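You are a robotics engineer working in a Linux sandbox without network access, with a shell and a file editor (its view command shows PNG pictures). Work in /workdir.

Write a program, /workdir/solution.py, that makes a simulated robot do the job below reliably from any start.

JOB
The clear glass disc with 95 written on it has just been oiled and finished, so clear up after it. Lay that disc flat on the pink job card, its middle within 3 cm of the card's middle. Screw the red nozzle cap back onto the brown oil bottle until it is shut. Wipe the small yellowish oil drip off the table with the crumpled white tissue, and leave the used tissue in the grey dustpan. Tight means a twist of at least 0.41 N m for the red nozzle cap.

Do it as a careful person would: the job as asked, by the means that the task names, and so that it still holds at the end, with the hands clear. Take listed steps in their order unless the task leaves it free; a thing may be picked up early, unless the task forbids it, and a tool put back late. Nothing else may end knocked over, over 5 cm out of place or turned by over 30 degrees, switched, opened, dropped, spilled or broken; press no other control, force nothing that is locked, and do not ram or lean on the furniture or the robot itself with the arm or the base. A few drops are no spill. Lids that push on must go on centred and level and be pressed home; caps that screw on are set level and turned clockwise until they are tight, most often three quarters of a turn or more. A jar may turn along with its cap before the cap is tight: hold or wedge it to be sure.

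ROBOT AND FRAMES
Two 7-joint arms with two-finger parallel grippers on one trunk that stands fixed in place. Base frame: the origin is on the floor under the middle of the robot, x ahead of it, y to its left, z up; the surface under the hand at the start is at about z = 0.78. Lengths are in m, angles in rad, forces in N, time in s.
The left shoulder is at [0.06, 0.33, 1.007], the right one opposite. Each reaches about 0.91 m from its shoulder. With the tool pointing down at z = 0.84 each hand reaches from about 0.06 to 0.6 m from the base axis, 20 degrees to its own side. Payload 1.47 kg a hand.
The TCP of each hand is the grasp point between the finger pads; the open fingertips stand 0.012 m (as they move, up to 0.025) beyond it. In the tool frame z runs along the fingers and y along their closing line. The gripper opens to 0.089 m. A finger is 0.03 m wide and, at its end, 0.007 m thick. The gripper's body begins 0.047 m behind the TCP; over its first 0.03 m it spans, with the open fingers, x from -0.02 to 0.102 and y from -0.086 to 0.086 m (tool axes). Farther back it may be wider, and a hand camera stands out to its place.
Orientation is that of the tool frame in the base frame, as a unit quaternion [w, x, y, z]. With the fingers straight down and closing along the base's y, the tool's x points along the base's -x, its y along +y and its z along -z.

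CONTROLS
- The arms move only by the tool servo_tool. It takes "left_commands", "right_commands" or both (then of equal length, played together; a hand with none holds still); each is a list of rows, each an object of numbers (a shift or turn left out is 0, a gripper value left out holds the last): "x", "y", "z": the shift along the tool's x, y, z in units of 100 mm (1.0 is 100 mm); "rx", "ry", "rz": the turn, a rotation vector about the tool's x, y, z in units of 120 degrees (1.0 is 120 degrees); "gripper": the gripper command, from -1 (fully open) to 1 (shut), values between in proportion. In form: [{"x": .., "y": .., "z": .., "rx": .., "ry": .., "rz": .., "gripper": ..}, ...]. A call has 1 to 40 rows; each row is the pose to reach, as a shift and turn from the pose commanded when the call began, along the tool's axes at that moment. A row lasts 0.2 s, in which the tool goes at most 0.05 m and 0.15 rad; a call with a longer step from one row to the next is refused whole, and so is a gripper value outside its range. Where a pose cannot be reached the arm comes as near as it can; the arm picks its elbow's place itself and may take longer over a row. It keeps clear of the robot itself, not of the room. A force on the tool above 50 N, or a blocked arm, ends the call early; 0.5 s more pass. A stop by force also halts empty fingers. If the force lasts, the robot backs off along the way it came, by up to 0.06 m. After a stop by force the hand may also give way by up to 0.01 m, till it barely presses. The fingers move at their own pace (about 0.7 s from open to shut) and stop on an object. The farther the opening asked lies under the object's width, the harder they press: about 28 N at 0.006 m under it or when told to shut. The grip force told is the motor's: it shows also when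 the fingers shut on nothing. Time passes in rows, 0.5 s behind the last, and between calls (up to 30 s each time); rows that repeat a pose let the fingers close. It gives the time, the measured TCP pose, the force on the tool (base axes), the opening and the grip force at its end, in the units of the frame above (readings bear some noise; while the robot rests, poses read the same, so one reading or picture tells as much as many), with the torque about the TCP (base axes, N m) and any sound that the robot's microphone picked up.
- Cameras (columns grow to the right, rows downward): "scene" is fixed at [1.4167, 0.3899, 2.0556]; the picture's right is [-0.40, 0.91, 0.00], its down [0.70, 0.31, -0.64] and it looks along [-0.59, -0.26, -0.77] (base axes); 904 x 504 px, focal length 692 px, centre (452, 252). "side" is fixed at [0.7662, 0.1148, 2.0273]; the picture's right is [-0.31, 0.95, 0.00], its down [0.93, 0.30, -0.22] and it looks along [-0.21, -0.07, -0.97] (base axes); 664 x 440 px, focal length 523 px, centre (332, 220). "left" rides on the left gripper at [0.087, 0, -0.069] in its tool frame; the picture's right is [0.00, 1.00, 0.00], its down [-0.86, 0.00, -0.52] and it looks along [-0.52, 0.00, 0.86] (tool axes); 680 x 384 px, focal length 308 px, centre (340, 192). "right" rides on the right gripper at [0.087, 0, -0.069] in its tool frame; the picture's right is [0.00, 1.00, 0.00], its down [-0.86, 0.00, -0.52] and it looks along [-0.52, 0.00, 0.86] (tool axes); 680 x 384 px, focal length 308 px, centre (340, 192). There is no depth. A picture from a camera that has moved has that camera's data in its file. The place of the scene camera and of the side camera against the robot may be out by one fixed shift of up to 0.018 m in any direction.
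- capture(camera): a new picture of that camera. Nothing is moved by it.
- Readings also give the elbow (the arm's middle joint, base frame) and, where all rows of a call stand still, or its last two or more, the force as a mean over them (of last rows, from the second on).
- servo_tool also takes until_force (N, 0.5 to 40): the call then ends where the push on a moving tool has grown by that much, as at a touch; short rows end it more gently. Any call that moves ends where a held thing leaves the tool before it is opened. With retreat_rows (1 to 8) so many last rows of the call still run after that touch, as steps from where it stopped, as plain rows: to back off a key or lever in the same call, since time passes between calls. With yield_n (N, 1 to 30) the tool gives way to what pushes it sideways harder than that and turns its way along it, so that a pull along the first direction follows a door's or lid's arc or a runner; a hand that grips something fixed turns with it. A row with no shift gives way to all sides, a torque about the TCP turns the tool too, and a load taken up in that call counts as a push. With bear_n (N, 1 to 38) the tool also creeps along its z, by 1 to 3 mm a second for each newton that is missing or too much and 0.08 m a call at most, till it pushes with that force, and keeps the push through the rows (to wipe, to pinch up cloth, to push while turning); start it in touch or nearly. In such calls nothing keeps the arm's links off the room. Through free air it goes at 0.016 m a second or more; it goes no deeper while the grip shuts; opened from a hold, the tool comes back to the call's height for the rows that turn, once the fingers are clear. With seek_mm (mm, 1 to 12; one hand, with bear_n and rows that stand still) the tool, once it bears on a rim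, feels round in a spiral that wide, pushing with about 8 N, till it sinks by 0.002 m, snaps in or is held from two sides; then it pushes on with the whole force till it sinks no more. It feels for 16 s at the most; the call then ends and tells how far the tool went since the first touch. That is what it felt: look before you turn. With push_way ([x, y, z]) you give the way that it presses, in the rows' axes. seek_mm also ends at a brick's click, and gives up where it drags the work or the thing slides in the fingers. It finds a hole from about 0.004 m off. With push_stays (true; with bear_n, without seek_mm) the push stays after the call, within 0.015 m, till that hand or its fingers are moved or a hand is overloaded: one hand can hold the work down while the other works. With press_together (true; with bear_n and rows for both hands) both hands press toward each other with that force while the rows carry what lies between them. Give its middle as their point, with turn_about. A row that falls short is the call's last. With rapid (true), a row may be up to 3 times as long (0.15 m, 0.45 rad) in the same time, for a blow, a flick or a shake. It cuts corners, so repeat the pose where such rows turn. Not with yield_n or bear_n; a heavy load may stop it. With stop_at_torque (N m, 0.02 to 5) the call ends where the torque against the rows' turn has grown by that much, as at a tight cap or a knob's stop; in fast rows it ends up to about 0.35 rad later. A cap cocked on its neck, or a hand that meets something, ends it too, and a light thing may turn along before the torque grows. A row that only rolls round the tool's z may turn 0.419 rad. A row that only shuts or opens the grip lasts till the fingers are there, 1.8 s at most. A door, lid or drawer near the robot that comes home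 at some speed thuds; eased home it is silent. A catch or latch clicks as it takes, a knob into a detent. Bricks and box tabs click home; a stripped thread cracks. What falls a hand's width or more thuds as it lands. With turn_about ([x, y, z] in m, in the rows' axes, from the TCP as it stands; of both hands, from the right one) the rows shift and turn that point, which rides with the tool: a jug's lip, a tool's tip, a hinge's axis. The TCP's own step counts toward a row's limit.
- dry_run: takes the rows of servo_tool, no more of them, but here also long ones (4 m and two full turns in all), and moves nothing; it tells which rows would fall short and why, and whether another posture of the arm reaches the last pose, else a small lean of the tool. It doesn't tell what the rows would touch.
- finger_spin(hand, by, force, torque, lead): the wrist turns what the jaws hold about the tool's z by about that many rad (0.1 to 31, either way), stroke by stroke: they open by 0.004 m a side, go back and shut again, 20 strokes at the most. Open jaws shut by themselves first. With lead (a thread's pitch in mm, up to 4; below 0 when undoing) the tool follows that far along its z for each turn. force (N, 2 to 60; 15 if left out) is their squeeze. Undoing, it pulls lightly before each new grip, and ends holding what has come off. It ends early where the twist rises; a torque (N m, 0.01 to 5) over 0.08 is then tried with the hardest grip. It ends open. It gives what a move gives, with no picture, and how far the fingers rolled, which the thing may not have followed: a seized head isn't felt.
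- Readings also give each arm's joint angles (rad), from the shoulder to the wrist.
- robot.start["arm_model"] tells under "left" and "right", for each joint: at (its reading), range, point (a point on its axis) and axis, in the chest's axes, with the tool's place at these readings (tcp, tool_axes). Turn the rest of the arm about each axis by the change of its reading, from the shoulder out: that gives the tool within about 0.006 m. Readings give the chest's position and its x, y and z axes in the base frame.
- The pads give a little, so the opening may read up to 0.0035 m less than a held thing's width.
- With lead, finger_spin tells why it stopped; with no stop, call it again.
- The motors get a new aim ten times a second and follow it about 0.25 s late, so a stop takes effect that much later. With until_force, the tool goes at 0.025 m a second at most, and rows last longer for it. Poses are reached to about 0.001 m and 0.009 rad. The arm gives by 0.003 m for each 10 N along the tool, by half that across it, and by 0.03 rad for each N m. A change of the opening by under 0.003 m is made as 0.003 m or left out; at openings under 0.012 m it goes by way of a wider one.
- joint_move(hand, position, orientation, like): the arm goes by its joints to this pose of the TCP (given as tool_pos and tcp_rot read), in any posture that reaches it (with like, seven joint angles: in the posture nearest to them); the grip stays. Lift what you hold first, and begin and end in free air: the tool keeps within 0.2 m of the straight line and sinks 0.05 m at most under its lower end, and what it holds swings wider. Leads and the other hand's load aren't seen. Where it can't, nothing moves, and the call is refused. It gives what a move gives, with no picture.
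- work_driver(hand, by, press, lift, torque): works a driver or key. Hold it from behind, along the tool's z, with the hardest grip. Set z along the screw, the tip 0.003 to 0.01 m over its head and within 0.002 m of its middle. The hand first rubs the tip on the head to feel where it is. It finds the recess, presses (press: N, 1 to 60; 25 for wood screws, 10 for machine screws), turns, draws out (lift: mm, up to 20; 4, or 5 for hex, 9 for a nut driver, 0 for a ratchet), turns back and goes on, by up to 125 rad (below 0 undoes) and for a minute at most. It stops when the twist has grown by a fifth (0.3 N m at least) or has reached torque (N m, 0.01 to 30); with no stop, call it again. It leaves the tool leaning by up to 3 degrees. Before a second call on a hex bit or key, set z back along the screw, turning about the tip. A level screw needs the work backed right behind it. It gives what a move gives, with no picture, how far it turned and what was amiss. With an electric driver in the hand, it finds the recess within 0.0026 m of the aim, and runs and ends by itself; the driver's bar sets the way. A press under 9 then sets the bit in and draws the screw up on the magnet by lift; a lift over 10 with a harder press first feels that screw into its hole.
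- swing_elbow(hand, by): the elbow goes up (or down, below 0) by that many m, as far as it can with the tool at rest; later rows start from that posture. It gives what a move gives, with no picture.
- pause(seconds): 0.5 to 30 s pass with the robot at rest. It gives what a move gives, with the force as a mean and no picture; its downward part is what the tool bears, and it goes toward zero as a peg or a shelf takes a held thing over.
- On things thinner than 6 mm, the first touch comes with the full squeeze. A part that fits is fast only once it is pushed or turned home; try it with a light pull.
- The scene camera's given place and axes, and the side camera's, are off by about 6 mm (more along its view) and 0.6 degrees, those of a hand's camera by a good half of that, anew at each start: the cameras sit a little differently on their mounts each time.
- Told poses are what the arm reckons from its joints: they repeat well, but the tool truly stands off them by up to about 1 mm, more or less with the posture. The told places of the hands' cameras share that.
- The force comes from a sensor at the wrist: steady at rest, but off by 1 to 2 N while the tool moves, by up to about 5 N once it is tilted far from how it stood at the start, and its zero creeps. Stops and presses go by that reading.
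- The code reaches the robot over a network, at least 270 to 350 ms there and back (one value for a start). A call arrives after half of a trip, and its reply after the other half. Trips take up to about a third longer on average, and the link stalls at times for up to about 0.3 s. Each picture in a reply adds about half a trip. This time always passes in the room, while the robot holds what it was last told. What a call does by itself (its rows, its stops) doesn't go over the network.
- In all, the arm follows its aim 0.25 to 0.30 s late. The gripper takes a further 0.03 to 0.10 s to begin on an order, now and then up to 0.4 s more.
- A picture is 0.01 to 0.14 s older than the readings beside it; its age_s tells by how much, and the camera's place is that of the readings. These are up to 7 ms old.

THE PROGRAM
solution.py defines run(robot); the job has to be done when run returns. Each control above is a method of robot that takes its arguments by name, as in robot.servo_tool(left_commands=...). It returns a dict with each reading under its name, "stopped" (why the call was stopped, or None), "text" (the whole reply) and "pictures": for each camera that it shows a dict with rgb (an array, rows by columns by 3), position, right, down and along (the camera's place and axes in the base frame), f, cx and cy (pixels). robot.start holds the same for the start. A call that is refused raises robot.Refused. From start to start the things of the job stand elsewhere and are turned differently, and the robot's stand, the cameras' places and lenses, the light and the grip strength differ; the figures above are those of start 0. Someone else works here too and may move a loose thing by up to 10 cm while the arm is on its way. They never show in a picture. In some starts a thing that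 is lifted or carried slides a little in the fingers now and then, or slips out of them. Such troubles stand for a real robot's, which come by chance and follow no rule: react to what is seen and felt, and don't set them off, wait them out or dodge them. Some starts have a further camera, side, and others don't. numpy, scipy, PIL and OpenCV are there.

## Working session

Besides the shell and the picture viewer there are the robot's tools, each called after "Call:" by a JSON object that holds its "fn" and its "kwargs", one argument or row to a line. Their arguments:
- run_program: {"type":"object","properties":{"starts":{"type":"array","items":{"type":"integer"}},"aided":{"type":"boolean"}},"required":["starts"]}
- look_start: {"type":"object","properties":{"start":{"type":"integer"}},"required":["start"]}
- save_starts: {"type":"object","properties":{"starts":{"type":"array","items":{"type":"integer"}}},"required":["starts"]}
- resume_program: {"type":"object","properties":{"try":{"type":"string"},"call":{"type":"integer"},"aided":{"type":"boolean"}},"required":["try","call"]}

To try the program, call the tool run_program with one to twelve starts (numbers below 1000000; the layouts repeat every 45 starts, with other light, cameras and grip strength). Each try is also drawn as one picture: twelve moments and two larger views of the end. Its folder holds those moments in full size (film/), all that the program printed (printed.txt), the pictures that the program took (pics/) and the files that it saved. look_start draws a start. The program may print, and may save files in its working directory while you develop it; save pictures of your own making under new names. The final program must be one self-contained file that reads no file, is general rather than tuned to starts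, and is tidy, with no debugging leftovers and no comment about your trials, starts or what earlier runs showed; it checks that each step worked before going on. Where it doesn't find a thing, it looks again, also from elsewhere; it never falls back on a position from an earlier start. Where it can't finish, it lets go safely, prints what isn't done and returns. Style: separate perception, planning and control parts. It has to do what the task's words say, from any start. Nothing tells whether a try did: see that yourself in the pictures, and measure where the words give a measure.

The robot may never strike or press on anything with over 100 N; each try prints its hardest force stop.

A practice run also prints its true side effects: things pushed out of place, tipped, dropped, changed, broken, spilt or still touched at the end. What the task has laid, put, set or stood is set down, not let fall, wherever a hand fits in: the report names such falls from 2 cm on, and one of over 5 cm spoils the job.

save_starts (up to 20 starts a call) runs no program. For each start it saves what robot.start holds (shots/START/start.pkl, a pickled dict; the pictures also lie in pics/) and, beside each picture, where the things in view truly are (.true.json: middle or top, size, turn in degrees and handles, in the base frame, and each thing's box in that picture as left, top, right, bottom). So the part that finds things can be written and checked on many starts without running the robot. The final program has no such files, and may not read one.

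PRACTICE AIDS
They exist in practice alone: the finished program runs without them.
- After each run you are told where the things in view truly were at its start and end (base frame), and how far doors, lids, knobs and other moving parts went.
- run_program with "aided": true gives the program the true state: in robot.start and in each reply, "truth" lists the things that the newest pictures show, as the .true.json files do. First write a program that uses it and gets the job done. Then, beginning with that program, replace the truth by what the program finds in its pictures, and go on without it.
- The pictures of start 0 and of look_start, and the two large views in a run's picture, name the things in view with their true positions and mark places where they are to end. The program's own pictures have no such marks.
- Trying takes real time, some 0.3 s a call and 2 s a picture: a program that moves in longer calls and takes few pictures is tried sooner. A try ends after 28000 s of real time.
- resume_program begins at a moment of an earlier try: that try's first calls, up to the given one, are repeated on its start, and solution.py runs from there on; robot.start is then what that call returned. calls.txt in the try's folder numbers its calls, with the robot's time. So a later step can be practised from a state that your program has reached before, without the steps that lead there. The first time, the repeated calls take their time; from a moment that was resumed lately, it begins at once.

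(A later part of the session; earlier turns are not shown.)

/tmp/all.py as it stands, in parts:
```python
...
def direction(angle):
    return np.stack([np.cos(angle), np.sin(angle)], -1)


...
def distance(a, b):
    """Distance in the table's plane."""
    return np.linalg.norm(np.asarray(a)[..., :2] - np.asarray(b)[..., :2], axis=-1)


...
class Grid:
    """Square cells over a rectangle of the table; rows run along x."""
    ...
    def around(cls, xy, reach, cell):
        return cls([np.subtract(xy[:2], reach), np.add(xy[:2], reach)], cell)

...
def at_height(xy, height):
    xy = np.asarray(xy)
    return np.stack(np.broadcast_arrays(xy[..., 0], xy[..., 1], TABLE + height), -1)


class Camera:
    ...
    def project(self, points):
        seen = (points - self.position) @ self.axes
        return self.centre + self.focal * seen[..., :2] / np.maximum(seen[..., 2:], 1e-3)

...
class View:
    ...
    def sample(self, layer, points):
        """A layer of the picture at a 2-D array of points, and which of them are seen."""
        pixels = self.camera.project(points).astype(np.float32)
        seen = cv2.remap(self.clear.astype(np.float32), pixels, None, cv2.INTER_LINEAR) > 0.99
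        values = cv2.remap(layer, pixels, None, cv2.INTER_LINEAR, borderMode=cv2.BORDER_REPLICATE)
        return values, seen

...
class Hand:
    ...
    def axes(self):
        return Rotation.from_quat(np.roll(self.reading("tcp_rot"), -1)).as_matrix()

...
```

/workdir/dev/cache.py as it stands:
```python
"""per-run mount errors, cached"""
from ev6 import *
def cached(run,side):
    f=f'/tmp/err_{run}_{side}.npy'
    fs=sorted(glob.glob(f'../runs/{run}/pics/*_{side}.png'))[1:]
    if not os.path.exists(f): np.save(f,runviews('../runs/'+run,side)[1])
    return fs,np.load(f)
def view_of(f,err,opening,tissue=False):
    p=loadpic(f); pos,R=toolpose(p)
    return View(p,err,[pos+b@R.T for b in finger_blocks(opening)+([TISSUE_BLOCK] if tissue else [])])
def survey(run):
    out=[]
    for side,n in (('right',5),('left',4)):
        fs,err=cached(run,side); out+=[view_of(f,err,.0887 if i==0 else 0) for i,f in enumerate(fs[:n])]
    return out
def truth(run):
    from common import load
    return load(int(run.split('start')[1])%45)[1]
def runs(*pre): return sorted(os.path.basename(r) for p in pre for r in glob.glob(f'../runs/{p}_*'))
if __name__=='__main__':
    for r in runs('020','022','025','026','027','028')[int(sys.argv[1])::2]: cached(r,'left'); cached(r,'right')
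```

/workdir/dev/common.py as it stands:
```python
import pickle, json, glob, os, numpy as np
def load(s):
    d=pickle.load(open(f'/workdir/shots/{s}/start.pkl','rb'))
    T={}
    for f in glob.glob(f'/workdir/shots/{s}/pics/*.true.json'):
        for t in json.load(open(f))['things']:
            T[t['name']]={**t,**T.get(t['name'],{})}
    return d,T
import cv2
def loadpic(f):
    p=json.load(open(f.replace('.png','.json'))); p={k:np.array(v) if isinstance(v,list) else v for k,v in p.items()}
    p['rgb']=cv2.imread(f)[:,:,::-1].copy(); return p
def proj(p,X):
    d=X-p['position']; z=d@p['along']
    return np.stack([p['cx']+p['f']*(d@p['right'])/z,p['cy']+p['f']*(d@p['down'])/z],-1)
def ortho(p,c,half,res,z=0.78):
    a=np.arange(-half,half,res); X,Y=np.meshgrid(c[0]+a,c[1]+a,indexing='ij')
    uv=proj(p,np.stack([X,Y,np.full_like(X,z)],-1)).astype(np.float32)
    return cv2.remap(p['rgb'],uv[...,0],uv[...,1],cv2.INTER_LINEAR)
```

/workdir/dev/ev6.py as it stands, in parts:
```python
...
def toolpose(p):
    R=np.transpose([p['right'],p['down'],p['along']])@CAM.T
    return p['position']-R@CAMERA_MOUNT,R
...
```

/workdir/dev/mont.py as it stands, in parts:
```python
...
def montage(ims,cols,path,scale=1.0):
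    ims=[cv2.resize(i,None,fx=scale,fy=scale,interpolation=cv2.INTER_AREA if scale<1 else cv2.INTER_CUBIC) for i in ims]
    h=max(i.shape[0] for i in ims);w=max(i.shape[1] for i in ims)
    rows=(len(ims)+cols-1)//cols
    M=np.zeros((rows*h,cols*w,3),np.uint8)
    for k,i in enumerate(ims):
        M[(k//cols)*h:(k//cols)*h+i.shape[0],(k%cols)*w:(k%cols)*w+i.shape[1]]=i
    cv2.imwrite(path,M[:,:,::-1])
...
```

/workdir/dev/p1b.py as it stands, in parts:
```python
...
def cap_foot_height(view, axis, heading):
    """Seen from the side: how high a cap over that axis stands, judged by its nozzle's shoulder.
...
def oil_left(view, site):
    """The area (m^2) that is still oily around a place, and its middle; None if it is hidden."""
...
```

Call:
{"fn": "run_program", "kwargs": {
  "starts": [173,174,175,176,177,178,179,180,181,182,183,184]
}}

```text
start 173: the program ran to its end; ended at 281 s after 112 calls; force stops 0; side effects: none; picture: runs/033_start173/film.png
truly, at the start (base frame, m): seamed glass disc middle [0.371, -0.057, 0.782], turned 73.0 degrees; job card middle [0.346, 0.409, 0.781], turned 74.0 degrees; oil bottle middle [0.662, 0.215, 0.834], turned 128.0 degrees; crumpled tissue middle [0.534, -0.35, 0.796], its own corners [[0.505, -0.325, 0.78], [0.511, -0.379, 0.792], [0.556, -0.37, 0.78], [0.56, -0.34, 0.79]], 26% lying open; dustpan top [0.989, -0.235, 0.785], turned -110.0 degrees; red nozzle cap middle [0.54, 0.24, 0.802], turned -90.0 degrees; curled sandpaper middle [0.621, -0.182, 0.801], its own corners [[0.658, -0.207, 0.83], [0.583, -0.16, 0.83], [0.592, -0.144, 0.81], [0.667, -0.19, 0.809]], 36% lying open
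truly, at the end (base frame, m): seamed glass disc middle [0.346, 0.407, 0.785], turned 73.0 degrees; job card middle [0.346, 0.409, 0.781], turned 74.0 degrees; oil bottle middle [0.663, 0.214, 0.834], turned 130.0 degrees; crumpled tissue middle [0.94, -0.252, 0.79], its own corners [[0.909, -0.248, 0.785], [0.933, -0.267, 0.784], [0.964, -0.255, 0.793], [0.949, -0.238, 0.789]], 13% lying open; dustpan top [0.989, -0.235, 0.785], turned -110.0 degrees
truly, parts that move: tape hook slides from 0 (shut) to 46 (open) mm: -0 at the start, -0 to -0 on the way, -0 at the end
All done.

start 174: the program ran to its end; ended at 306 s after 131 calls; force stops 0; side effects: none; picture: runs/033_start174/film.png
truly, at the start (base frame, m): seamed glass disc middle [0.339, 0.222, 0.782], turned 19.0 degrees; job card middle [0.348, 0.462, 0.781], turned 151.0 degrees; oil bottle middle [0.689, 0.241, 0.834], turned -13.0 degrees; crumpled tissue middle [0.484, -0.25, 0.796], its own corners [[0.455, -0.225, 0.78], [0.461, -0.279, 0.792], [0.506, -0.27, 0.78], [0.51, -0.24, 0.79]], 26% lying open; dustpan top [0.867, -0.152, 0.785], turned -128.0 degrees; red nozzle cap middle [0.49, 0.34, 0.802], turned -90.0 degrees; curled sandpaper middle [0.571, -0.082, 0.801], its own corners [[0.608, -0.107, 0.83], [0.533, -0.06, 0.83], [0.542, -0.044, 0.81], [0.618, -0.09, 0.809]], 36% lying open
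truly, at the end (base frame, m): seamed glass disc middle [0.349, 0.462, 0.785], turned 12.0 degrees; job card middle [0.349, 0.462, 0.781], turned 151.0 degrees; oil bottle middle [0.686, 0.241, 0.834], turned -28.0 degrees; crumpled tissue middle [0.869, -0.151, 0.79], its own corners [[0.835, -0.145, 0.791], [0.868, -0.161, 0.785], [0.885, -0.148, 0.79], [0.881, -0.137, 0.792]], 15% lying open; dustpan top [0.867, -0.152, 0.785], turned -128.0 degrees; blue bottle cap middle [0.438, -0.86, 0.953], turned -70.0 degrees; half grindstone middle [0.601, -0.535, 0.796], turned -90.0 degrees; water bottle middle [0.438, -0.86, 0.869], turned -70.0 degrees
truly, parts that move: tape hook slides from 0 (shut) to 46 (open) mm: -0 at the start, -0 to -0 on the way, -0 at the end
Setback: the left hand did not get there: stopped in row 14 (left hand): the held thing left the tool; the commanded pose is now the measured one.
All done.

start 175: the program ran to its end; ended at 279 s after 116 calls; force stops 0; side effects: none; picture: runs/033_start175/film.png
truly, at the start (base frame, m): seamed glass disc middle [0.361, 0.023, 0.782], turned 156.0 degrees; job card middle [0.351, 0.177, 0.781], turned 21.0 degrees; oil bottle middle [0.543, 0.126, 0.834], turned 179.0 degrees; crumpled tissue middle [0.484, -0.3, 0.796], its own corners [[0.455, -0.275, 0.78], [0.461, -0.329, 0.792], [0.506, -0.32, 0.78], [0.51, -0.29, 0.79]], 26% lying open; dustpan top [0.885, -0.12, 0.785], turned -2.0 degrees; curled sandpaper middle [0.571, -0.132, 0.801], its own corners [[0.608, -0.157, 0.83], [0.533, -0.11, 0.83], [0.542, -0.094, 0.81], [0.618, -0.14, 0.809]], 36% lying open; red nozzle cap middle [0.49, 0.29, 0.802], turned -90.0 degrees
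truly, at the end (base frame, m): seamed glass disc middle [0.36, 0.167, 0.785], turned 156.0 degrees; job card middle [0.351, 0.177, 0.781], turned 22.0 degrees; oil bottle middle [0.543, 0.125, 0.834], turned 174.0 degrees; crumpled tissue middle [0.87, -0.114, 0.79], its own corners [[0.841, -0.092, 0.789], [0.861, -0.135, 0.786], [0.896, -0.126, 0.789], [0.885, -0.103, 0.79]], 17% lying open; dustpan top [0.885, -0.12, 0.785], turned -2.0 degrees; half grindstone middle [0.601, -0.585, 0.796], turned -90.0 degrees; blue bottle cap middle [0.438, -0.91, 0.953], turned -70.0 degrees
Setback: the disc is not in the left hand.
All done.

start 176: the program ran to its end; ended at 332 s after 142 calls; force stops 0; side effects: none; picture: runs/033_start176/film.png
truly, at the start (base frame, m): seamed glass disc middle [0.35, -0.017, 0.782], turned -49.0 degrees; job card middle [0.368, 0.177, 0.781], turned 1.0 degrees; oil bottle middle [0.393, 0.284, 0.834], turned 177.0 degrees; crumpled tissue middle [0.484, -0.35, 0.796], its own corners [[0.455, -0.325, 0.78], [0.461, -0.379, 0.792], [0.506, -0.37, 0.78], [0.51, -0.34, 0.79]], 26% lying open; dustpan top [0.963, -0.203, 0.785], turned -76.0 degrees; curled sandpaper middle [0.571, -0.182, 0.801], its own corners [[0.608, -0.207, 0.83], [0.533, -0.16, 0.83], [0.542, -0.144, 0.81], [0.618, -0.19, 0.809]], 36% lying open; red nozzle cap middle [0.49, 0.24, 0.802], turned -90.0 degrees
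truly, at the end (base frame, m): seamed glass disc middle [0.354, 0.175, 0.785], turned -48.0 degrees; job card middle [0.368, 0.177, 0.781], turned 1.0 degrees; oil bottle middle [0.398, 0.283, 0.834], turned 159.0 degrees; crumpled tissue middle [0.933, -0.236, 0.787], its own corners [[0.905, -0.217, 0.796], [0.913, -0.253, 0.788], [0.95, -0.246, 0.786], [0.947, -0.227, 0.787]], 14% lying open; dustpan top [0.963, -0.203, 0.785], turned -76.0 degrees; red nozzle cap middle [0.398, 0.283, 0.898], turned 30.0 degrees; half grindstone middle [0.601, -0.635, 0.796], turned -90.0 degrees
All done.

start 177: the program ran to its end; ended at 286 s after 115 calls; force stops 0; side effects: none; picture: runs/033_start177/film.png
truly, at the start (base frame, m): seamed glass disc middle [0.342, -0.021, 0.782], turned 21.0 degrees; job card middle [0.257, 0.127, 0.781], turned -3.0 degrees; oil bottle middle [0.573, 0.175, 0.834], turned 60.0 degrees; crumpled tissue middle [0.484, -0.3, 0.796], its own corners [[0.455, -0.275, 0.78], [0.461, -0.329, 0.792], [0.506, -0.32, 0.78], [0.51, -0.29, 0.79]], 26% lying open; dustpan top [0.88, -0.167, 0.785], turned -172.0 degrees; red nozzle cap middle [0.49, 0.29, 0.802], turned -90.0 degrees; curled sandpaper middle [0.571, -0.132, 0.801], its own corners [[0.608, -0.157, 0.83], [0.533, -0.11, 0.83], [0.542, -0.094, 0.81], [0.618, -0.14, 0.809]], 36% lying open
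truly, at the end (base frame, m): seamed glass disc middle [0.258, 0.127, 0.785], turned 23.0 degrees; job card middle [0.257, 0.127, 0.781], turned -3.0 degrees; oil bottle middle [0.57, 0.174, 0.834], turned 54.0 degrees; crumpled tissue middle [0.879, -0.16, 0.788], its own corners [[0.847, -0.155, 0.787], [0.875, -0.183, 0.792], [0.889, -0.157, 0.786], [0.894, -0.141, 0.791]], 17% lying open; dustpan top [0.88, -0.167, 0.785], turned -172.0 degrees; half grindstone middle [0.601, -0.585, 0.796], turned -90.0 degrees
All done.

start 178: the program ran to its end; ended at 275 s after 113 calls; force stops 0; side effects: none; picture: runs/033_start178/film.png
truly, at the start (base frame, m): seamed glass disc middle [0.372, 0.094, 0.782], turned 18.0 degrees; job card middle [0.354, 0.328, 0.781], turned -17.0 degrees; oil bottle middle [0.629, 0.239, 0.834], turned -102.0 degrees; crumpled tissue middle [0.534, -0.3, 0.796], its own corners [[0.505, -0.275, 0.78], [0.511, -0.329, 0.792], [0.556, -0.32, 0.78], [0.56, -0.29, 0.79]], 26% lying open; dustpan top [0.886, -0.165, 0.785], turned -72.0 degrees; red nozzle cap middle [0.54, 0.29, 0.802], turned -90.0 degrees; curled sandpaper middle [0.621, -0.132, 0.801], its own corners [[0.658, -0.157, 0.83], [0.583, -0.11, 0.83], [0.592, -0.094, 0.81], [0.668, -0.14, 0.809]], 36% lying open
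truly, at the end (base frame, m): seamed glass disc middle [0.347, 0.333, 0.785], turned 19.0 degrees; job card middle [0.354, 0.328, 0.781], turned -17.0 degrees; oil bottle middle [0.628, 0.239, 0.834], turned -99.0 degrees; crumpled tissue middle [0.873, -0.185, 0.788], its own corners [[0.843, -0.176, 0.789], [0.857, -0.201, 0.79], [0.901, -0.18, 0.789], [0.883, -0.171, 0.787]], 16% lying open; dustpan top [0.886, -0.165, 0.785], turned -72.0 degrees; half grindstone middle [0.651, -0.585, 0.796], turned -90.0 degrees
truly, parts that move: tape hook slides from 0 (shut) to 46 (open) mm: -0 at the start, -0 to -0 on the way, -0 at the end
All done.

start 179: the program ran to its end; ended at 286 s after 114 calls; force stops 0; side effects: none; picture: runs/033_start179/film.png
truly, at the start (base frame, m): seamed glass disc middle [0.265, 0.097, 0.782], turned -31.0 degrees; job card middle [0.261, 0.343, 0.781], turned -10.0 degrees; oil bottle middle [0.562, 0.116, 0.834], turned 40.0 degrees; crumpled tissue middle [0.484, -0.3, 0.796], its own corners [[0.455, -0.275, 0.78], [0.461, -0.329, 0.792], [0.506, -0.32, 0.78], [0.51, -0.29, 0.79]], 26% lying open; dustpan top [0.937, -0.159, 0.785], turned -70.0 degrees; curled sandpaper middle [0.571, -0.132, 0.801], its own corners [[0.608, -0.157, 0.83], [0.533, -0.11, 0.83], [0.542, -0.094, 0.81], [0.618, -0.14, 0.809]], 36% lying open; red nozzle cap middle [0.49, 0.29, 0.802], turned -90.0 degrees
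truly, at the end (base frame, m): seamed glass disc middle [0.262, 0.342, 0.785], turned -31.0 degrees; job card middle [0.261, 0.343, 0.781], turned -10.0 degrees; oil bottle middle [0.562, 0.116, 0.834], turned 40.0 degrees; crumpled tissue middle [0.902, -0.185, 0.79], its own corners [[0.871, -0.166, 0.79], [0.89, -0.21, 0.788], [0.925, -0.189, 0.796], [0.916, -0.174, 0.788]], 17% lying open; dustpan top [0.937, -0.159, 0.785], turned -70.0 degrees; half grindstone middle [0.601, -0.585, 0.796], turned -90.0 degrees; blue bottle cap middle [0.438, -0.91, 0.953], turned -70.0 degrees
truly, parts that move: tape hook slides from 0 (shut) to 46 (open) mm: -0 at the start, -0 to -0 on the way, -0 at the end
All done.

start 180: the program ran to its end; ended at 334 s after 141 calls; force stops 0; side effects: none; picture: runs/033_start180/film.png
truly, at the start (base frame, m): seamed glass disc middle [0.403, 0.028, 0.782], turned 143.0 degrees; job card middle [0.281, 0.427, 0.781], turned -5.0 degrees; oil bottle middle [0.713, 0.114, 0.834], turned -70.0 degrees; crumpled tissue middle [0.534, -0.35, 0.796], its own corners [[0.505, -0.325, 0.78], [0.511, -0.379, 0.792], [0.556, -0.37, 0.78], [0.56, -0.34, 0.79]], 26% lying open; dustpan top [0.941, -0.259, 0.785], turned -93.0 degrees; red nozzle cap middle [0.54, 0.24, 0.802], turned -90.0 degrees; curled sandpaper middle [0.621, -0.182, 0.801], its own corners [[0.658, -0.207, 0.83], [0.583, -0.16, 0.83], [0.592, -0.144, 0.81], [0.667, -0.19, 0.809]], 36% lying open
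truly, at the end (base frame, m): seamed glass disc middle [0.279, 0.428, 0.785], turned 143.0 degrees; job card middle [0.281, 0.427, 0.781], turned -5.0 degrees; oil bottle middle [0.713, 0.115, 0.834], turned -67.0 degrees; crumpled tissue middle [0.927, -0.269, 0.789], its own corners [[0.898, -0.265, 0.785], [0.912, -0.284, 0.788], [0.95, -0.28, 0.788], [0.938, -0.256, 0.787]], 14% lying open; dustpan top [0.941, -0.259, 0.785], turned -93.0 degrees
truly, parts that move: tape hook slides from 0 (shut) to 46 (open) mm: -0 at the start, -0 to -0 on the way, -0 at the end
All done.

start 181: the program ran to its end; ended at 340 s after 124 calls; force stops 0; side effects: none; picture: runs/033_start181/film.png
truly, at the start (base frame, m): seamed glass disc middle [0.392, 0.244, 0.782], turned -19.0 degrees; job card middle [0.231, 0.297, 0.781], turned -166.0 degrees; oil bottle middle [0.392, 0.06, 0.834], turned 134.0 degrees; crumpled tissue middle [0.484, -0.3, 0.796], its own corners [[0.455, -0.275, 0.78], [0.461, -0.329, 0.792], [0.506, -0.32, 0.78], [0.51, -0.29, 0.79]], 26% lying open; dustpan top [0.87, -0.09, 0.786], turned 53.0 degrees; curled sandpaper middle [0.571, -0.132, 0.801], its own corners [[0.608, -0.157, 0.83], [0.533, -0.11, 0.83], [0.542, -0.094, 0.81], [0.618, -0.14, 0.809]], 36% lying open; red nozzle cap middle [0.49, 0.29, 0.802], turned -90.0 degrees
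truly, at the end (base frame, m): seamed glass disc middle [0.231, 0.298, 0.785], turned -19.0 degrees; job card middle [0.231, 0.297, 0.781], turned -166.0 degrees; oil bottle middle [0.393, 0.06, 0.834], turned 127.0 degrees; crumpled tissue middle [0.868, -0.039, 0.792], its own corners [[0.841, -0.016, 0.793], [0.85, -0.06, 0.788], [0.894, -0.039, 0.793], [0.883, -0.028, 0.792]], 16% lying open; dustpan top [0.87, -0.09, 0.786], turned 53.0 degrees; half grindstone middle [0.601, -0.585, 0.796], turned -90.0 degrees; blue bottle cap middle [0.438, -0.91, 0.953], turned -70.0 degrees
All done.

start 182: the program ran to its end; ended at 325 s after 141 calls; force stops 0; side effects: none; picture: runs/033_start182/film.png
truly, at the start (base frame, m): seamed glass disc middle [0.325, 0.148, 0.782], turned 43.0 degrees; job card middle [0.308, 0.441, 0.781], turned -68.0 degrees; oil bottle middle [0.716, 0.292, 0.834], turned 46.0 degrees; crumpled tissue middle [0.534, -0.25, 0.796], its own corners [[0.505, -0.225, 0.78], [0.511, -0.279, 0.792], [0.556, -0.27, 0.78], [0.56, -0.24, 0.79]], 26% lying open; dustpan top [0.911, -0.146, 0.785], turned 172.0 degrees; red nozzle cap middle [0.54, 0.34, 0.802], turned -90.0 degrees; curled sandpaper middle [0.621, -0.082, 0.801], its own corners [[0.658, -0.107, 0.83], [0.583, -0.06, 0.83], [0.592, -0.044, 0.81], [0.668, -0.09, 0.809]], 36% lying open
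truly, at the end (base frame, m): seamed glass disc middle [0.307, 0.439, 0.785], turned 43.0 degrees; job card middle [0.308, 0.441, 0.781], turned -68.0 degrees; oil bottle middle [0.722, 0.292, 0.834], turned 45.0 degrees; crumpled tissue middle [0.884, -0.159, 0.79], its own corners [[0.85, -0.145, 0.79], [0.873, -0.176, 0.784], [0.904, -0.153, 0.791], [0.897, -0.146, 0.791]], 16% lying open; dustpan top [0.911, -0.146, 0.785], turned 172.0 degrees; half grindstone middle [0.651, -0.535, 0.796], turned -90.0 degrees; water bottle middle [0.488, -0.86, 0.869], turned -70.0 degrees
truly, parts that move: tape hook slides from 0 (shut) to 46 (open) mm: -0 at the start, -0 to -0 on the way, -0 at the end
All done.

start 183: the program ran to its end; ended at 287 s after 113 calls; force stops 0; side effects: none; picture: runs/033_start183/film.png
truly, at the start (base frame, m): seamed glass disc middle [0.385, 0.275, 0.782], turned -20.0 degrees; job card middle [0.409, 0.462, 0.781], turned -54.0 degrees; oil bottle middle [0.464, 0.119, 0.834], turned 72.0 degrees; crumpled tissue middle [0.484, -0.3, 0.796], its own corners [[0.455, -0.275, 0.78], [0.461, -0.329, 0.792], [0.506, -0.32, 0.78], [0.51, -0.29, 0.79]], 26% lying open; dustpan top [0.864, -0.097, 0.786], turned 15.0 degrees; curled sandpaper middle [0.571, -0.132, 0.801], its own corners [[0.608, -0.157, 0.83], [0.533, -0.11, 0.83], [0.542, -0.094, 0.81], [0.618, -0.14, 0.809]], 36% lying open; red nozzle cap middle [0.49, 0.29, 0.802], turned -90.0 degrees; raw glass disc middle [0.62, 0.764, 0.792], turned -10.0 degrees; raw glass disc middle [0.62, 0.767, 0.787], turned -50.0 degrees; raw glass disc middle [0.62, 0.77, 0.782], turned -90.0 degrees
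truly, at the end (base frame, m): seamed glass disc middle [0.41, 0.463, 0.785], turned -19.0 degrees; job card middle [0.409, 0.462, 0.781], turned -54.0 degrees; oil bottle middle [0.464, 0.119, 0.834], turned 77.0 degrees; crumpled tissue middle [0.857, -0.096, 0.79], its own corners [[0.825, -0.08, 0.792], [0.848, -0.119, 0.787], [0.88, -0.088, 0.791], [0.87, -0.083, 0.791]], 17% lying open; dustpan top [0.864, -0.097, 0.786], turned 15.0 degrees; half grindstone middle [0.601, -0.585, 0.796], turned -90.0 degrees; blue bottle cap middle [0.438, -0.91, 0.953], turned -70.0 degrees
All done.

start 184: the program ran to its end; ended at 293 s after 114 calls; force stops 0; side effects: none; picture: runs/033_start184/film.png
truly, at the start (base frame, m): seamed glass disc middle [0.299, 0.152, 0.782], turned 49.0 degrees; job card middle [0.239, 0.444, 0.781], turned 179.0 degrees; oil bottle middle [0.589, 0.054, 0.834], turned 28.0 degrees; crumpled tissue middle [0.484, -0.35, 0.796], its own corners [[0.455, -0.325, 0.78], [0.461, -0.379, 0.792], [0.506, -0.37, 0.78], [0.51, -0.34, 0.79]], 26% lying open; dustpan top [0.938, -0.235, 0.785], turned -8.0 degrees; curled sandpaper middle [0.571, -0.182, 0.801], its own corners [[0.608, -0.207, 0.83], [0.533, -0.16, 0.83], [0.542, -0.144, 0.81], [0.618, -0.19, 0.809]], 36% lying open; red nozzle cap middle [0.49, 0.24, 0.802], turned -90.0 degrees
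truly, at the end (base frame, m): seamed glass disc middle [0.24, 0.446, 0.785], turned 51.0 degrees; job card middle [0.239, 0.444, 0.781], turned 179.0 degrees; oil bottle middle [0.586, 0.054, 0.834], turned 17.0 degrees; crumpled tissue middle [0.933, -0.219, 0.792], its own corners [[0.903, -0.214, 0.785], [0.923, -0.241, 0.786], [0.955, -0.226, 0.792], [0.941, -0.207, 0.791]], 14% lying open; dustpan top [0.938, -0.235, 0.785], turned -8.0 degrees; half grindstone middle [0.601, -0.635, 0.796], turned -90.0 degrees
truly, parts that move: tape hook slides from 0 (shut) to 46 (open) mm: -0 at the start, -0 to -0 on the way, -0 at the end
All done.
```

```bash
cd /workdir; ls runs/033_start175 runs/033_start175/film runs/033_start175/pics; cat runs/033_start175/calls.txt | cut -c1-220 | sed -n 20,50p; cat dev/ev21.py
```

```text
runs/033_start175:
calls.txt
film
film.png
pics
printed.txt
solution.py

runs/033_start175/film:
00_0s.png
01_22s.png
02_45s.png
03_65s.png
04_85s.png
05_100s.png
06_120s.png
07_134s.png
08_176s.png
09_209s.png
10_241s.png
11_279s.png

runs/033_start175/pics:
000_left.json
000_left.png
000_right.json
000_right.png
000_scene.json
000_scene.png
000_side.json
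000_side.png
001_right.json
001_right.png
004_right.json
004_right.png
007_right.json
007_right.png
009_right.json
009_right.png
012_right.json
012_right.png
015_left.json
015_left.png
018_left.json
018_left.png
021_left.json
021_left.png
023_left.json
023_left.png
027_left.json
027_left.png
030_left.json
030_left.png
044_left.json
044_left.png
047_left.json
047_left.png
049_left.json
049_left.png
053_left.json
053_left.png
060_right.json
060_right.png
063_right.json
063_right.png
069_left.json
069_left.png
072_left.json
072_left.png
079_left.json
079_left.png
085_right.json
085_right.png
088_right.json
088_right.png
097_right.json
097_right.png
107_right.json
107_right.png
110_right.json
110_right.png
113_right.json
113_right.png
127_right.json
127_right.png
129_right.json
129_right.png
136_right.json
136_right.png
138_right.json
138_right.png
142_left.json
142_left.png
20 45.2 s servo_tool
21 49.1 s servo_tool
22 49.4 s capture
23 52.3 s servo_tool
24 52.6 s capture
25 55.0 s servo_tool
26 57.1 s servo_tool
27 58.8 s servo_tool
28 60.0 s servo_tool
29 61.2 s servo_tool
30 65.3 s servo_tool
31 66.6 s servo_tool
32 68.3 s servo_tool
33 72.5 s servo_tool
34 75.5 s servo_tool
35 75.9 s capture
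36 78.8 s servo_tool
37 79.1 s capture
38 82.3 s servo_tool
39 82.6 s capture
40 85.3 s servo_tool
41 89.0 s servo_tool
42 89.3 s capture
43 94.5 s servo_tool
44 96.2 s servo_tool
45 99.8 s joint_move
46 102.1 s servo_tool
47 102.3 s capture
48 107.5 s servo_tool
49 107.8 s capture
50 110.1 s servo_tool
from cache import *
ims=[]
for run in ['032_start157','032_start156','028_start160','028_start169']:
    fs,err=cached(run,'right'); site=np.array(truth(run)['crumpled tissue']['centre'][:2])+[-.155,.15]
    V=[view_of(f,err,0) for f in fs]
    near=[v for v in V[5:] if distance(v.camera.position,site)<.15 and v.camera.axes[2,2]<-.8]
    for v in (near[0],near[-1]):
        g=Grid.around(site,.05,.0004); rgb,_=v.sample(v.rgb,at_height(g.xy,0)); ims.append(np.clip(rgb*140,0,255).astype(np.uint8))
    g=Grid.around(site,.12,.002); o,_=oil_map(near[-1],g); o=cv2.resize(o[35:85,35:85],(250,250),interpolation=0); ims.append(np.dstack([np.clip(o*2000,0,255).astype(np.uint8)]*3))
montage([i[:250,:250] for i in ims],6,'m.png',1.0)
```

View /workdir/runs/033_start175/film.png

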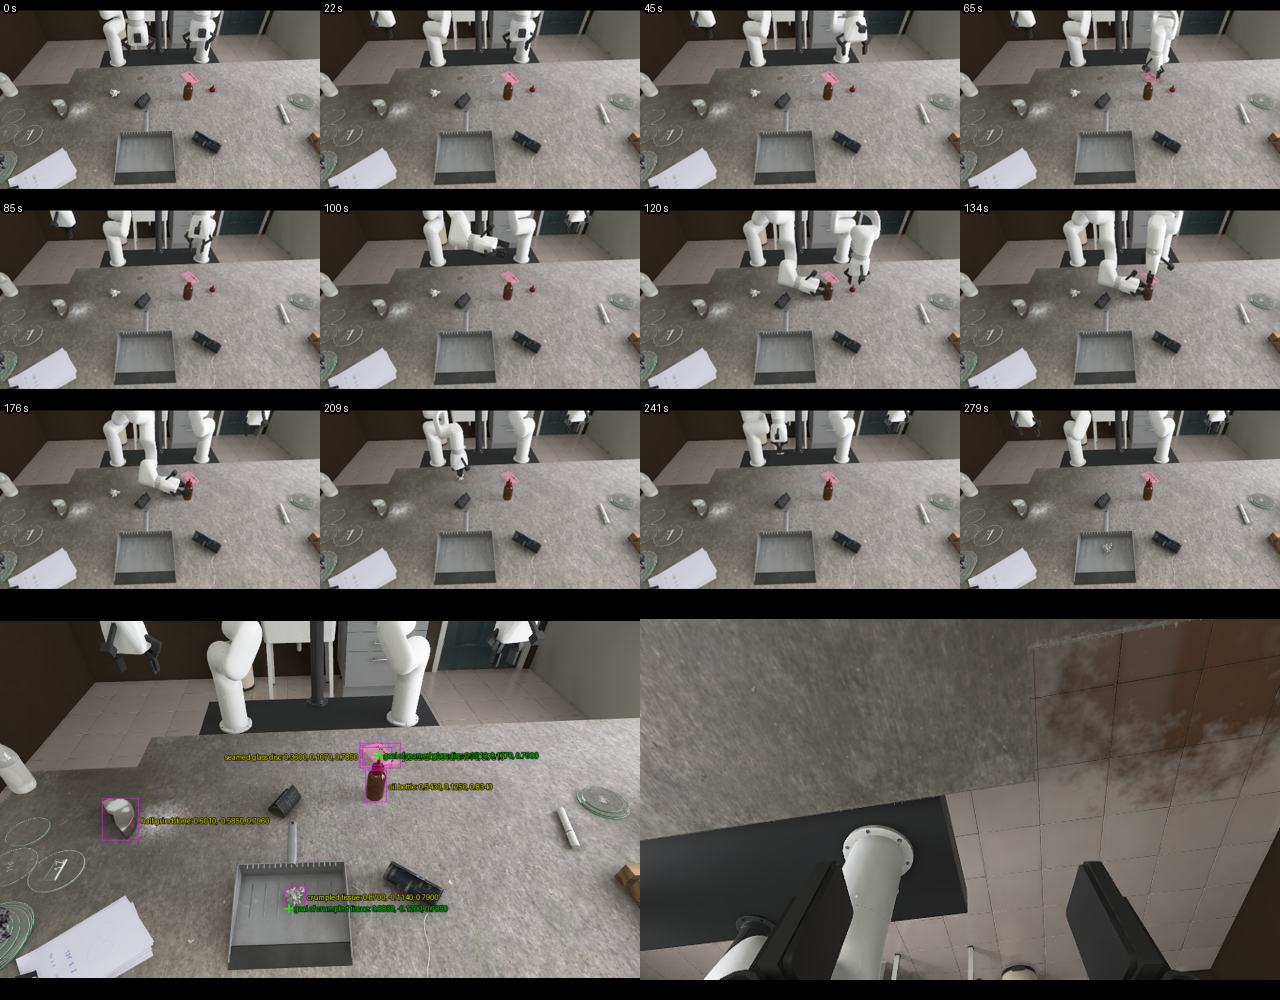

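```bash
cd /workdir/dev; cat mont.py; cat > ev23.py <<'EOF'
"""close-ups of each try's results: python3 ev23.py PREFIX first last"""
from cache import *
N=200
def flat(v,xy,reach,h=0):
    g=Grid.around(xy,reach,2*reach/N); rgb,_=v.sample(v.rgb,at_height(g.xy,h)); return np.clip(rgb*135,0,255).astype(np.uint8)[:N,:N].copy()
ims=[]
for run in runs(sys.argv[1])[int(sys.argv[2]):int(sys.argv[3])]:
    T=truth(run); site=np.array(T['crumpled tissue']['centre'][:2])+[-.155,.15]
    fs,err=cached(run,'right'); V=[view_of(f,err,0) for f in fs]
    fl,el=cached(run,'left'); L=view_of(fl[-1],el,0)
    card=flat(L,np.array(T['job card']['centre'][:2]),.09,.003); cv2.putText(card,run[9:],(3,18),0,.6,(255,255,0),2)
    level=[v for v in V if v.camera.position[2]<.95]
    v=level[-1]; im=np.clip(v.rgb*135,0,255).astype(np.uint8); cap=cv2.resize(im[0:240,220:460],(N,N))
    hs=[]
    for w in level[-2:]:
        ax=w.told.axes; p=loadpic(fs[V.index(w)]); pos,R=toolpose(p); hd=np.arctan2(R[0,1],-R[1,1])
        hs.append(cap_foot_height(w,pos[:2]+.014*direction(hd),hd))
    near=[v for v in V[5:] if distance(v.camera.position,site)<.15 and v.camera.axes[2,2]<-.8]
    pan=flat(V[-1],np.array(T['dustpan']['top'][:2]),.16,.01)
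    print(run,'cap foot',[h and round(h,4) for h in hs],'oil',[oil_left(w,site) and round(oil_left(w,site)[0]*1e6) for w in near])
    ims+=[card,cap,flat(near[0],site,.05),flat(near[-1],site,.05),pan]
montage(ims,5,'m.png',1.0)
EOF
(python3 -c "
from cache import *
for r in runs('033')[::2]: cached(r,'left'); cached(r,'right')" &
python3 -c "
from cache import *
for r in runs('033')[1::2]: cached(r,'left'); cached(r,'right')"; wait); python3 ev23.py 033 0 6; cp m.png m1.png; python3 ev23.py 033 6 12; cp m.png m2.png
```

```text
from common import *
import cv2,sys
def montage(ims,cols,path,scale=1.0):
    ims=[cv2.resize(i,None,fx=scale,fy=scale,interpolation=cv2.INTER_AREA if scale<1 else cv2.INTER_CUBIC) for i in ims]
    h=max(i.shape[0] for i in ims);w=max(i.shape[1] for i in ims)
    rows=(len(ims)+cols-1)//cols
    M=np.zeros((rows*h,cols*w,3),np.uint8)
    for k,i in enumerate(ims):
        M[(k//cols)*h:(k//cols)*h+i.shape[0],(k%cols)*w:(k%cols)*w+i.shape[1]]=i
    cv2.imwrite(path,M[:,:,::-1])
if __name__=='__main__':
    cam=sys.argv[1]; ss=[int(x) for x in sys.argv[4:]]
    ims=[]
    for s in ss:
        d,T=load(s); im=d['pictures'][cam]['rgb'].copy()
        cv2.putText(im,str(s),(5,25),0,0.8,(255,0,0),2); ims.append(im)
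    montage(ims,int(sys.argv[2]),'/workdir/dev/m.png',float(sys.argv[3]))
033_start173 cap foot [np.float64(0.0985), np.float64(0.0958)] oil [1272, 0]
033_start174 cap foot [np.float64(0.0993), np.float64(0.096)] oil [1260, 0]
033_start175 cap foot [np.float64(0.098), np.float64(0.0951)] oil [1272, 0]
033_start176 cap foot [np.float64(0.0964), np.float64(0.0924)] oil [1260, 0]
033_start177 cap foot [np.float64(0.098), np.float64(0.0947)] oil [1260, 0]
033_start178 cap foot [np.float64(0.098), np.float64(0.0946)] oil [1272, 0]
033_start179 cap foot [np.float64(0.0983), np.float64(0.0962)] oil [1264, 0]
033_start180 cap foot [np.float64(0.0983), np.float64(0.0955)] oil [1272, 0]
033_start181 cap foot [np.float64(0.098), np.float64(0.0952)] oil [2252, 164, 0]
033_start182 cap foot [np.float64(0.0988), np.float64(0.096)] oil [1280, 0]
033_start183 cap foot [np.float64(0.0985), np.float64(0.0957)] oil [1248, 0]
033_start184 cap foot [np.float64(0.0956), None] oil [1268, 0]
```

View /workdir/dev/m1.png

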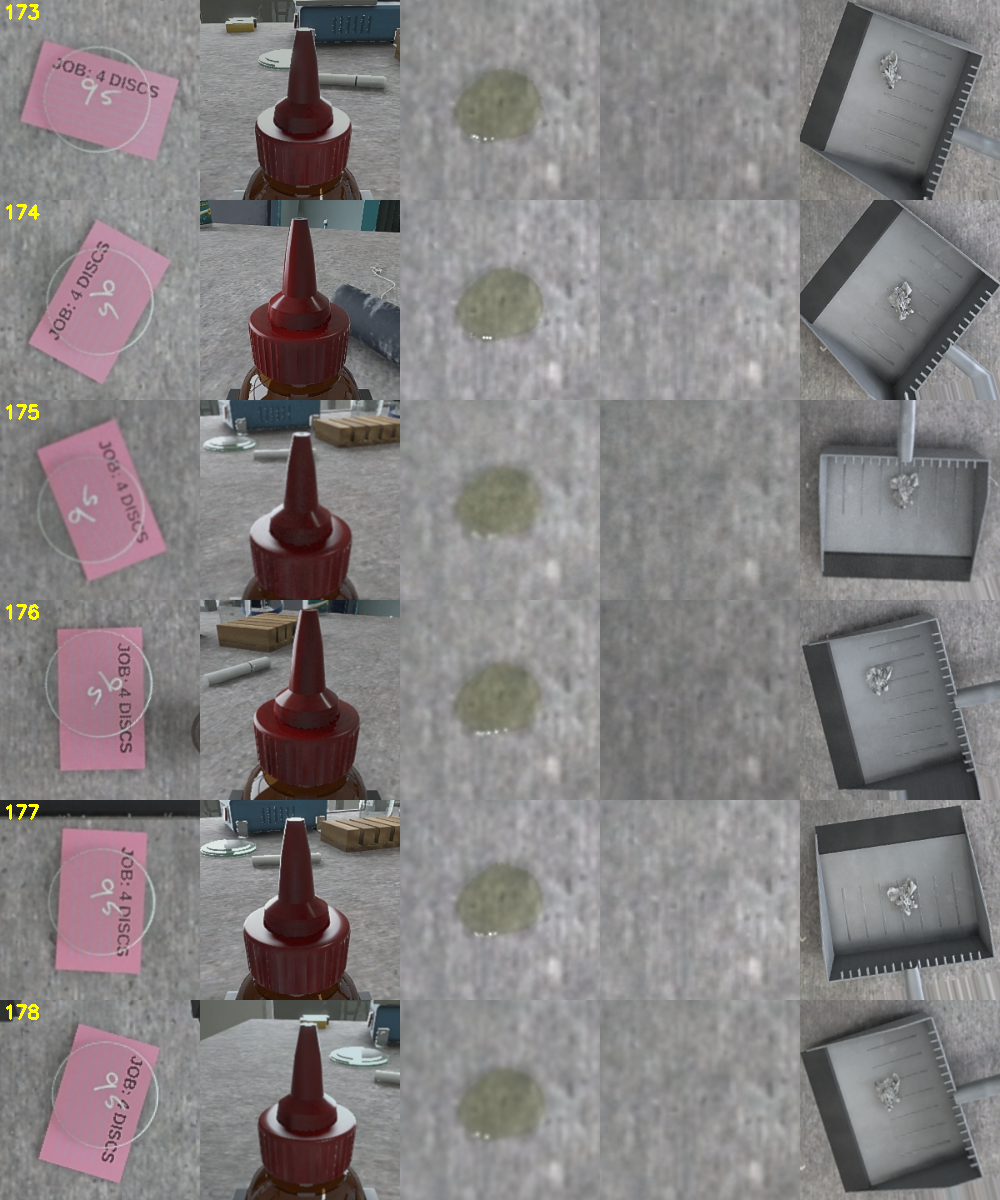

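View /workdir/dev/m2.png

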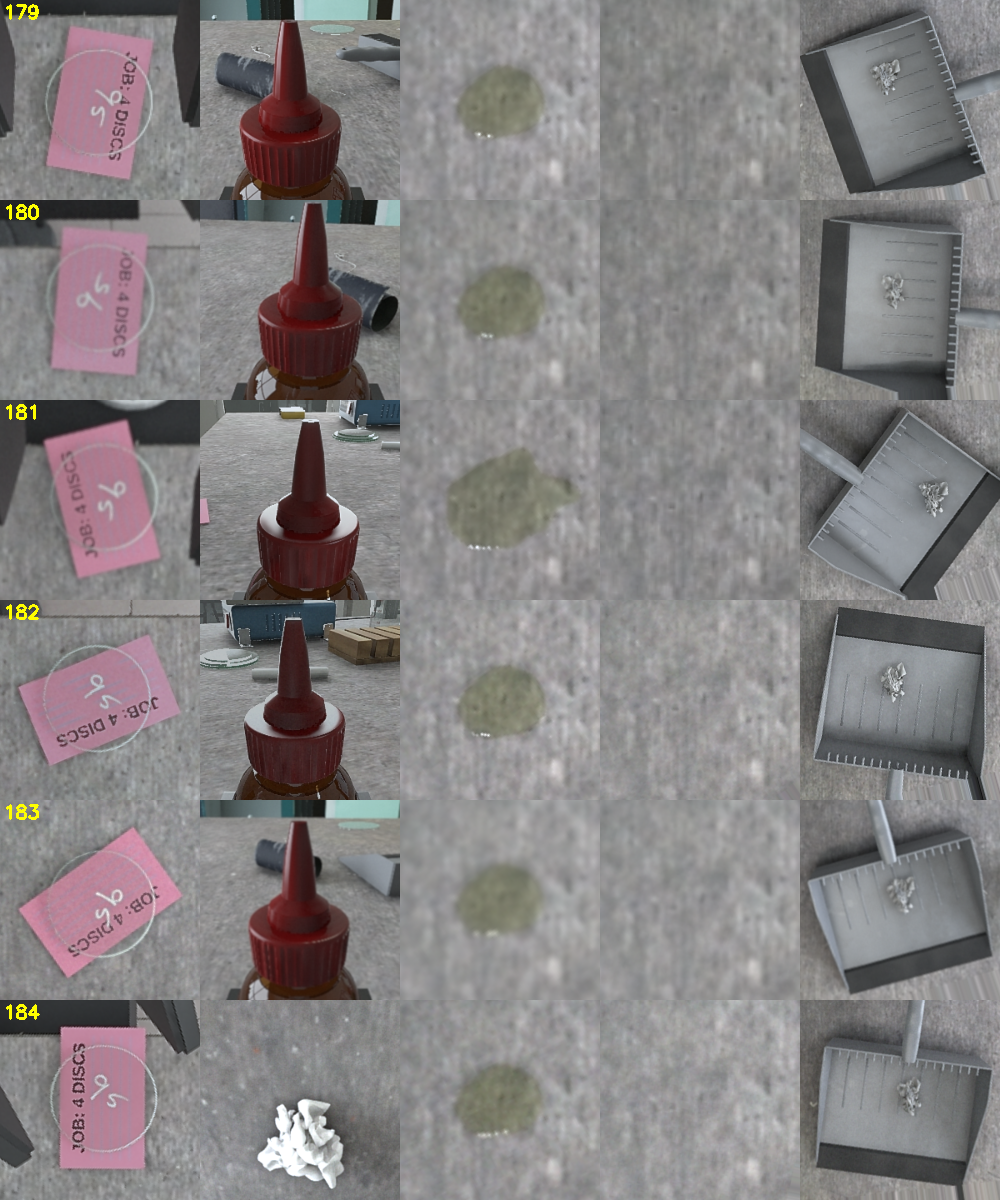

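```bash
cd /workdir/dev; cat > ev24.py <<'EOF'
from cache import *
N=240
def flat(v,xy,reach,h=0):
    g=Grid.around(xy,reach,2*reach/N); rgb,_=v.sample(v.rgb,at_height(g.xy,h)); return np.clip(rgb*135,0,255).astype(np.uint8)[:N,:N].copy()
run='033_start181'; T=truth(run); site=np.array(T['crumpled tissue']['centre'][:2])+[-.155,.15]
fs,err=cached(run,'right'); ims=[]
for f in fs:
    v=view_of(f,err,0); px=v.camera.project(at_height(site,0))
    if 20<px[0]<660 and 20<px[1]<360 and (at_height(site,0)-v.camera.position)@v.camera.axes[:,2]>0:
        im=flat(v,site,.06); cv2.putText(im,os.path.basename(f)[:3],(3,18),0,.6,(255,255,0),2); ims.append(im)
fs,err=cached('033_start184','right')
for f in fs:
    v=view_of(f,err,0)
    if v.camera.position[2]<.95: im=cv2.resize(np.clip(v.rgb*135,0,255).astype(np.uint8)[0:240,220:460],(N,N)); cv2.putText(im,'184 '+os.path.basename(f)[:3],(3,18),0,.6,(255,255,0),2); ims.append(im)
montage(ims,5,'m.png',1.0)
EOF
python3 ev24.py; ls ../runs/033_start181/film; cat ../runs/033_start174/calls.txt | sed -n 20,75p | tr '\n' ';'
```

```text
00_0s.png
01_24s.png
02_52s.png
03_65s.png
04_87s.png
05_106s.png
06_127s.png
07_164s.png
08_214s.png
09_243s.png
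10_298s.png
11_340s.png
20 44.5 s servo_tool;21 47.6 s servo_tool;22 47.9 s capture;23 50.3 s servo_tool;24 50.6 s capture;25 53.0 s servo_tool;26 55.1 s servo_tool;27 56.7 s servo_tool;28 58.0 s servo_tool;29 59.2 s servo_tool;30 62.8 s servo_tool;31 64.0 s servo_tool;32 65.6 s servo_tool;33 68.9 s servo_tool;34 70.5 s servo_tool;35 70.8 s capture;36 72.7 s servo_tool;37 75.3 s servo_tool;38 75.6 s capture;39 78.3 s servo_tool;40 78.6 s capture;41 80.9 s servo_tool;42 82.9 s servo_tool;43 84.7 s servo_tool;44 85.9 s servo_tool;45 87.2 s servo_tool;46 91.2 s servo_tool;47 93.0 s servo_tool;48 94.6 s servo_tool;49 96.2 s servo_tool;50 99.4 s servo_tool;51 99.7 s capture;52 102.7 s servo_tool;53 103.0 s capture;54 105.8 s servo_tool;55 106.1 s capture;56 108.7 s servo_tool;57 111.2 s servo_tool;58 111.6 s capture;59 117.0 s servo_tool;60 118.6 s servo_tool;61 122.7 s joint_move;62 125.0 s servo_tool;63 125.3 s capture;64 130.1 s servo_tool;65 130.4 s capture;66 132.3 s servo_tool;67 134.3 s servo_tool;68 135.3 s servo_tool;69 138.1 s servo_tool;70 138.4 s capture;71 141.2 s servo_tool;72 141.5 s capture;73 143.9 s servo_tool;74 145.8 s servo_tool;75 146.8 s servo_tool;
```

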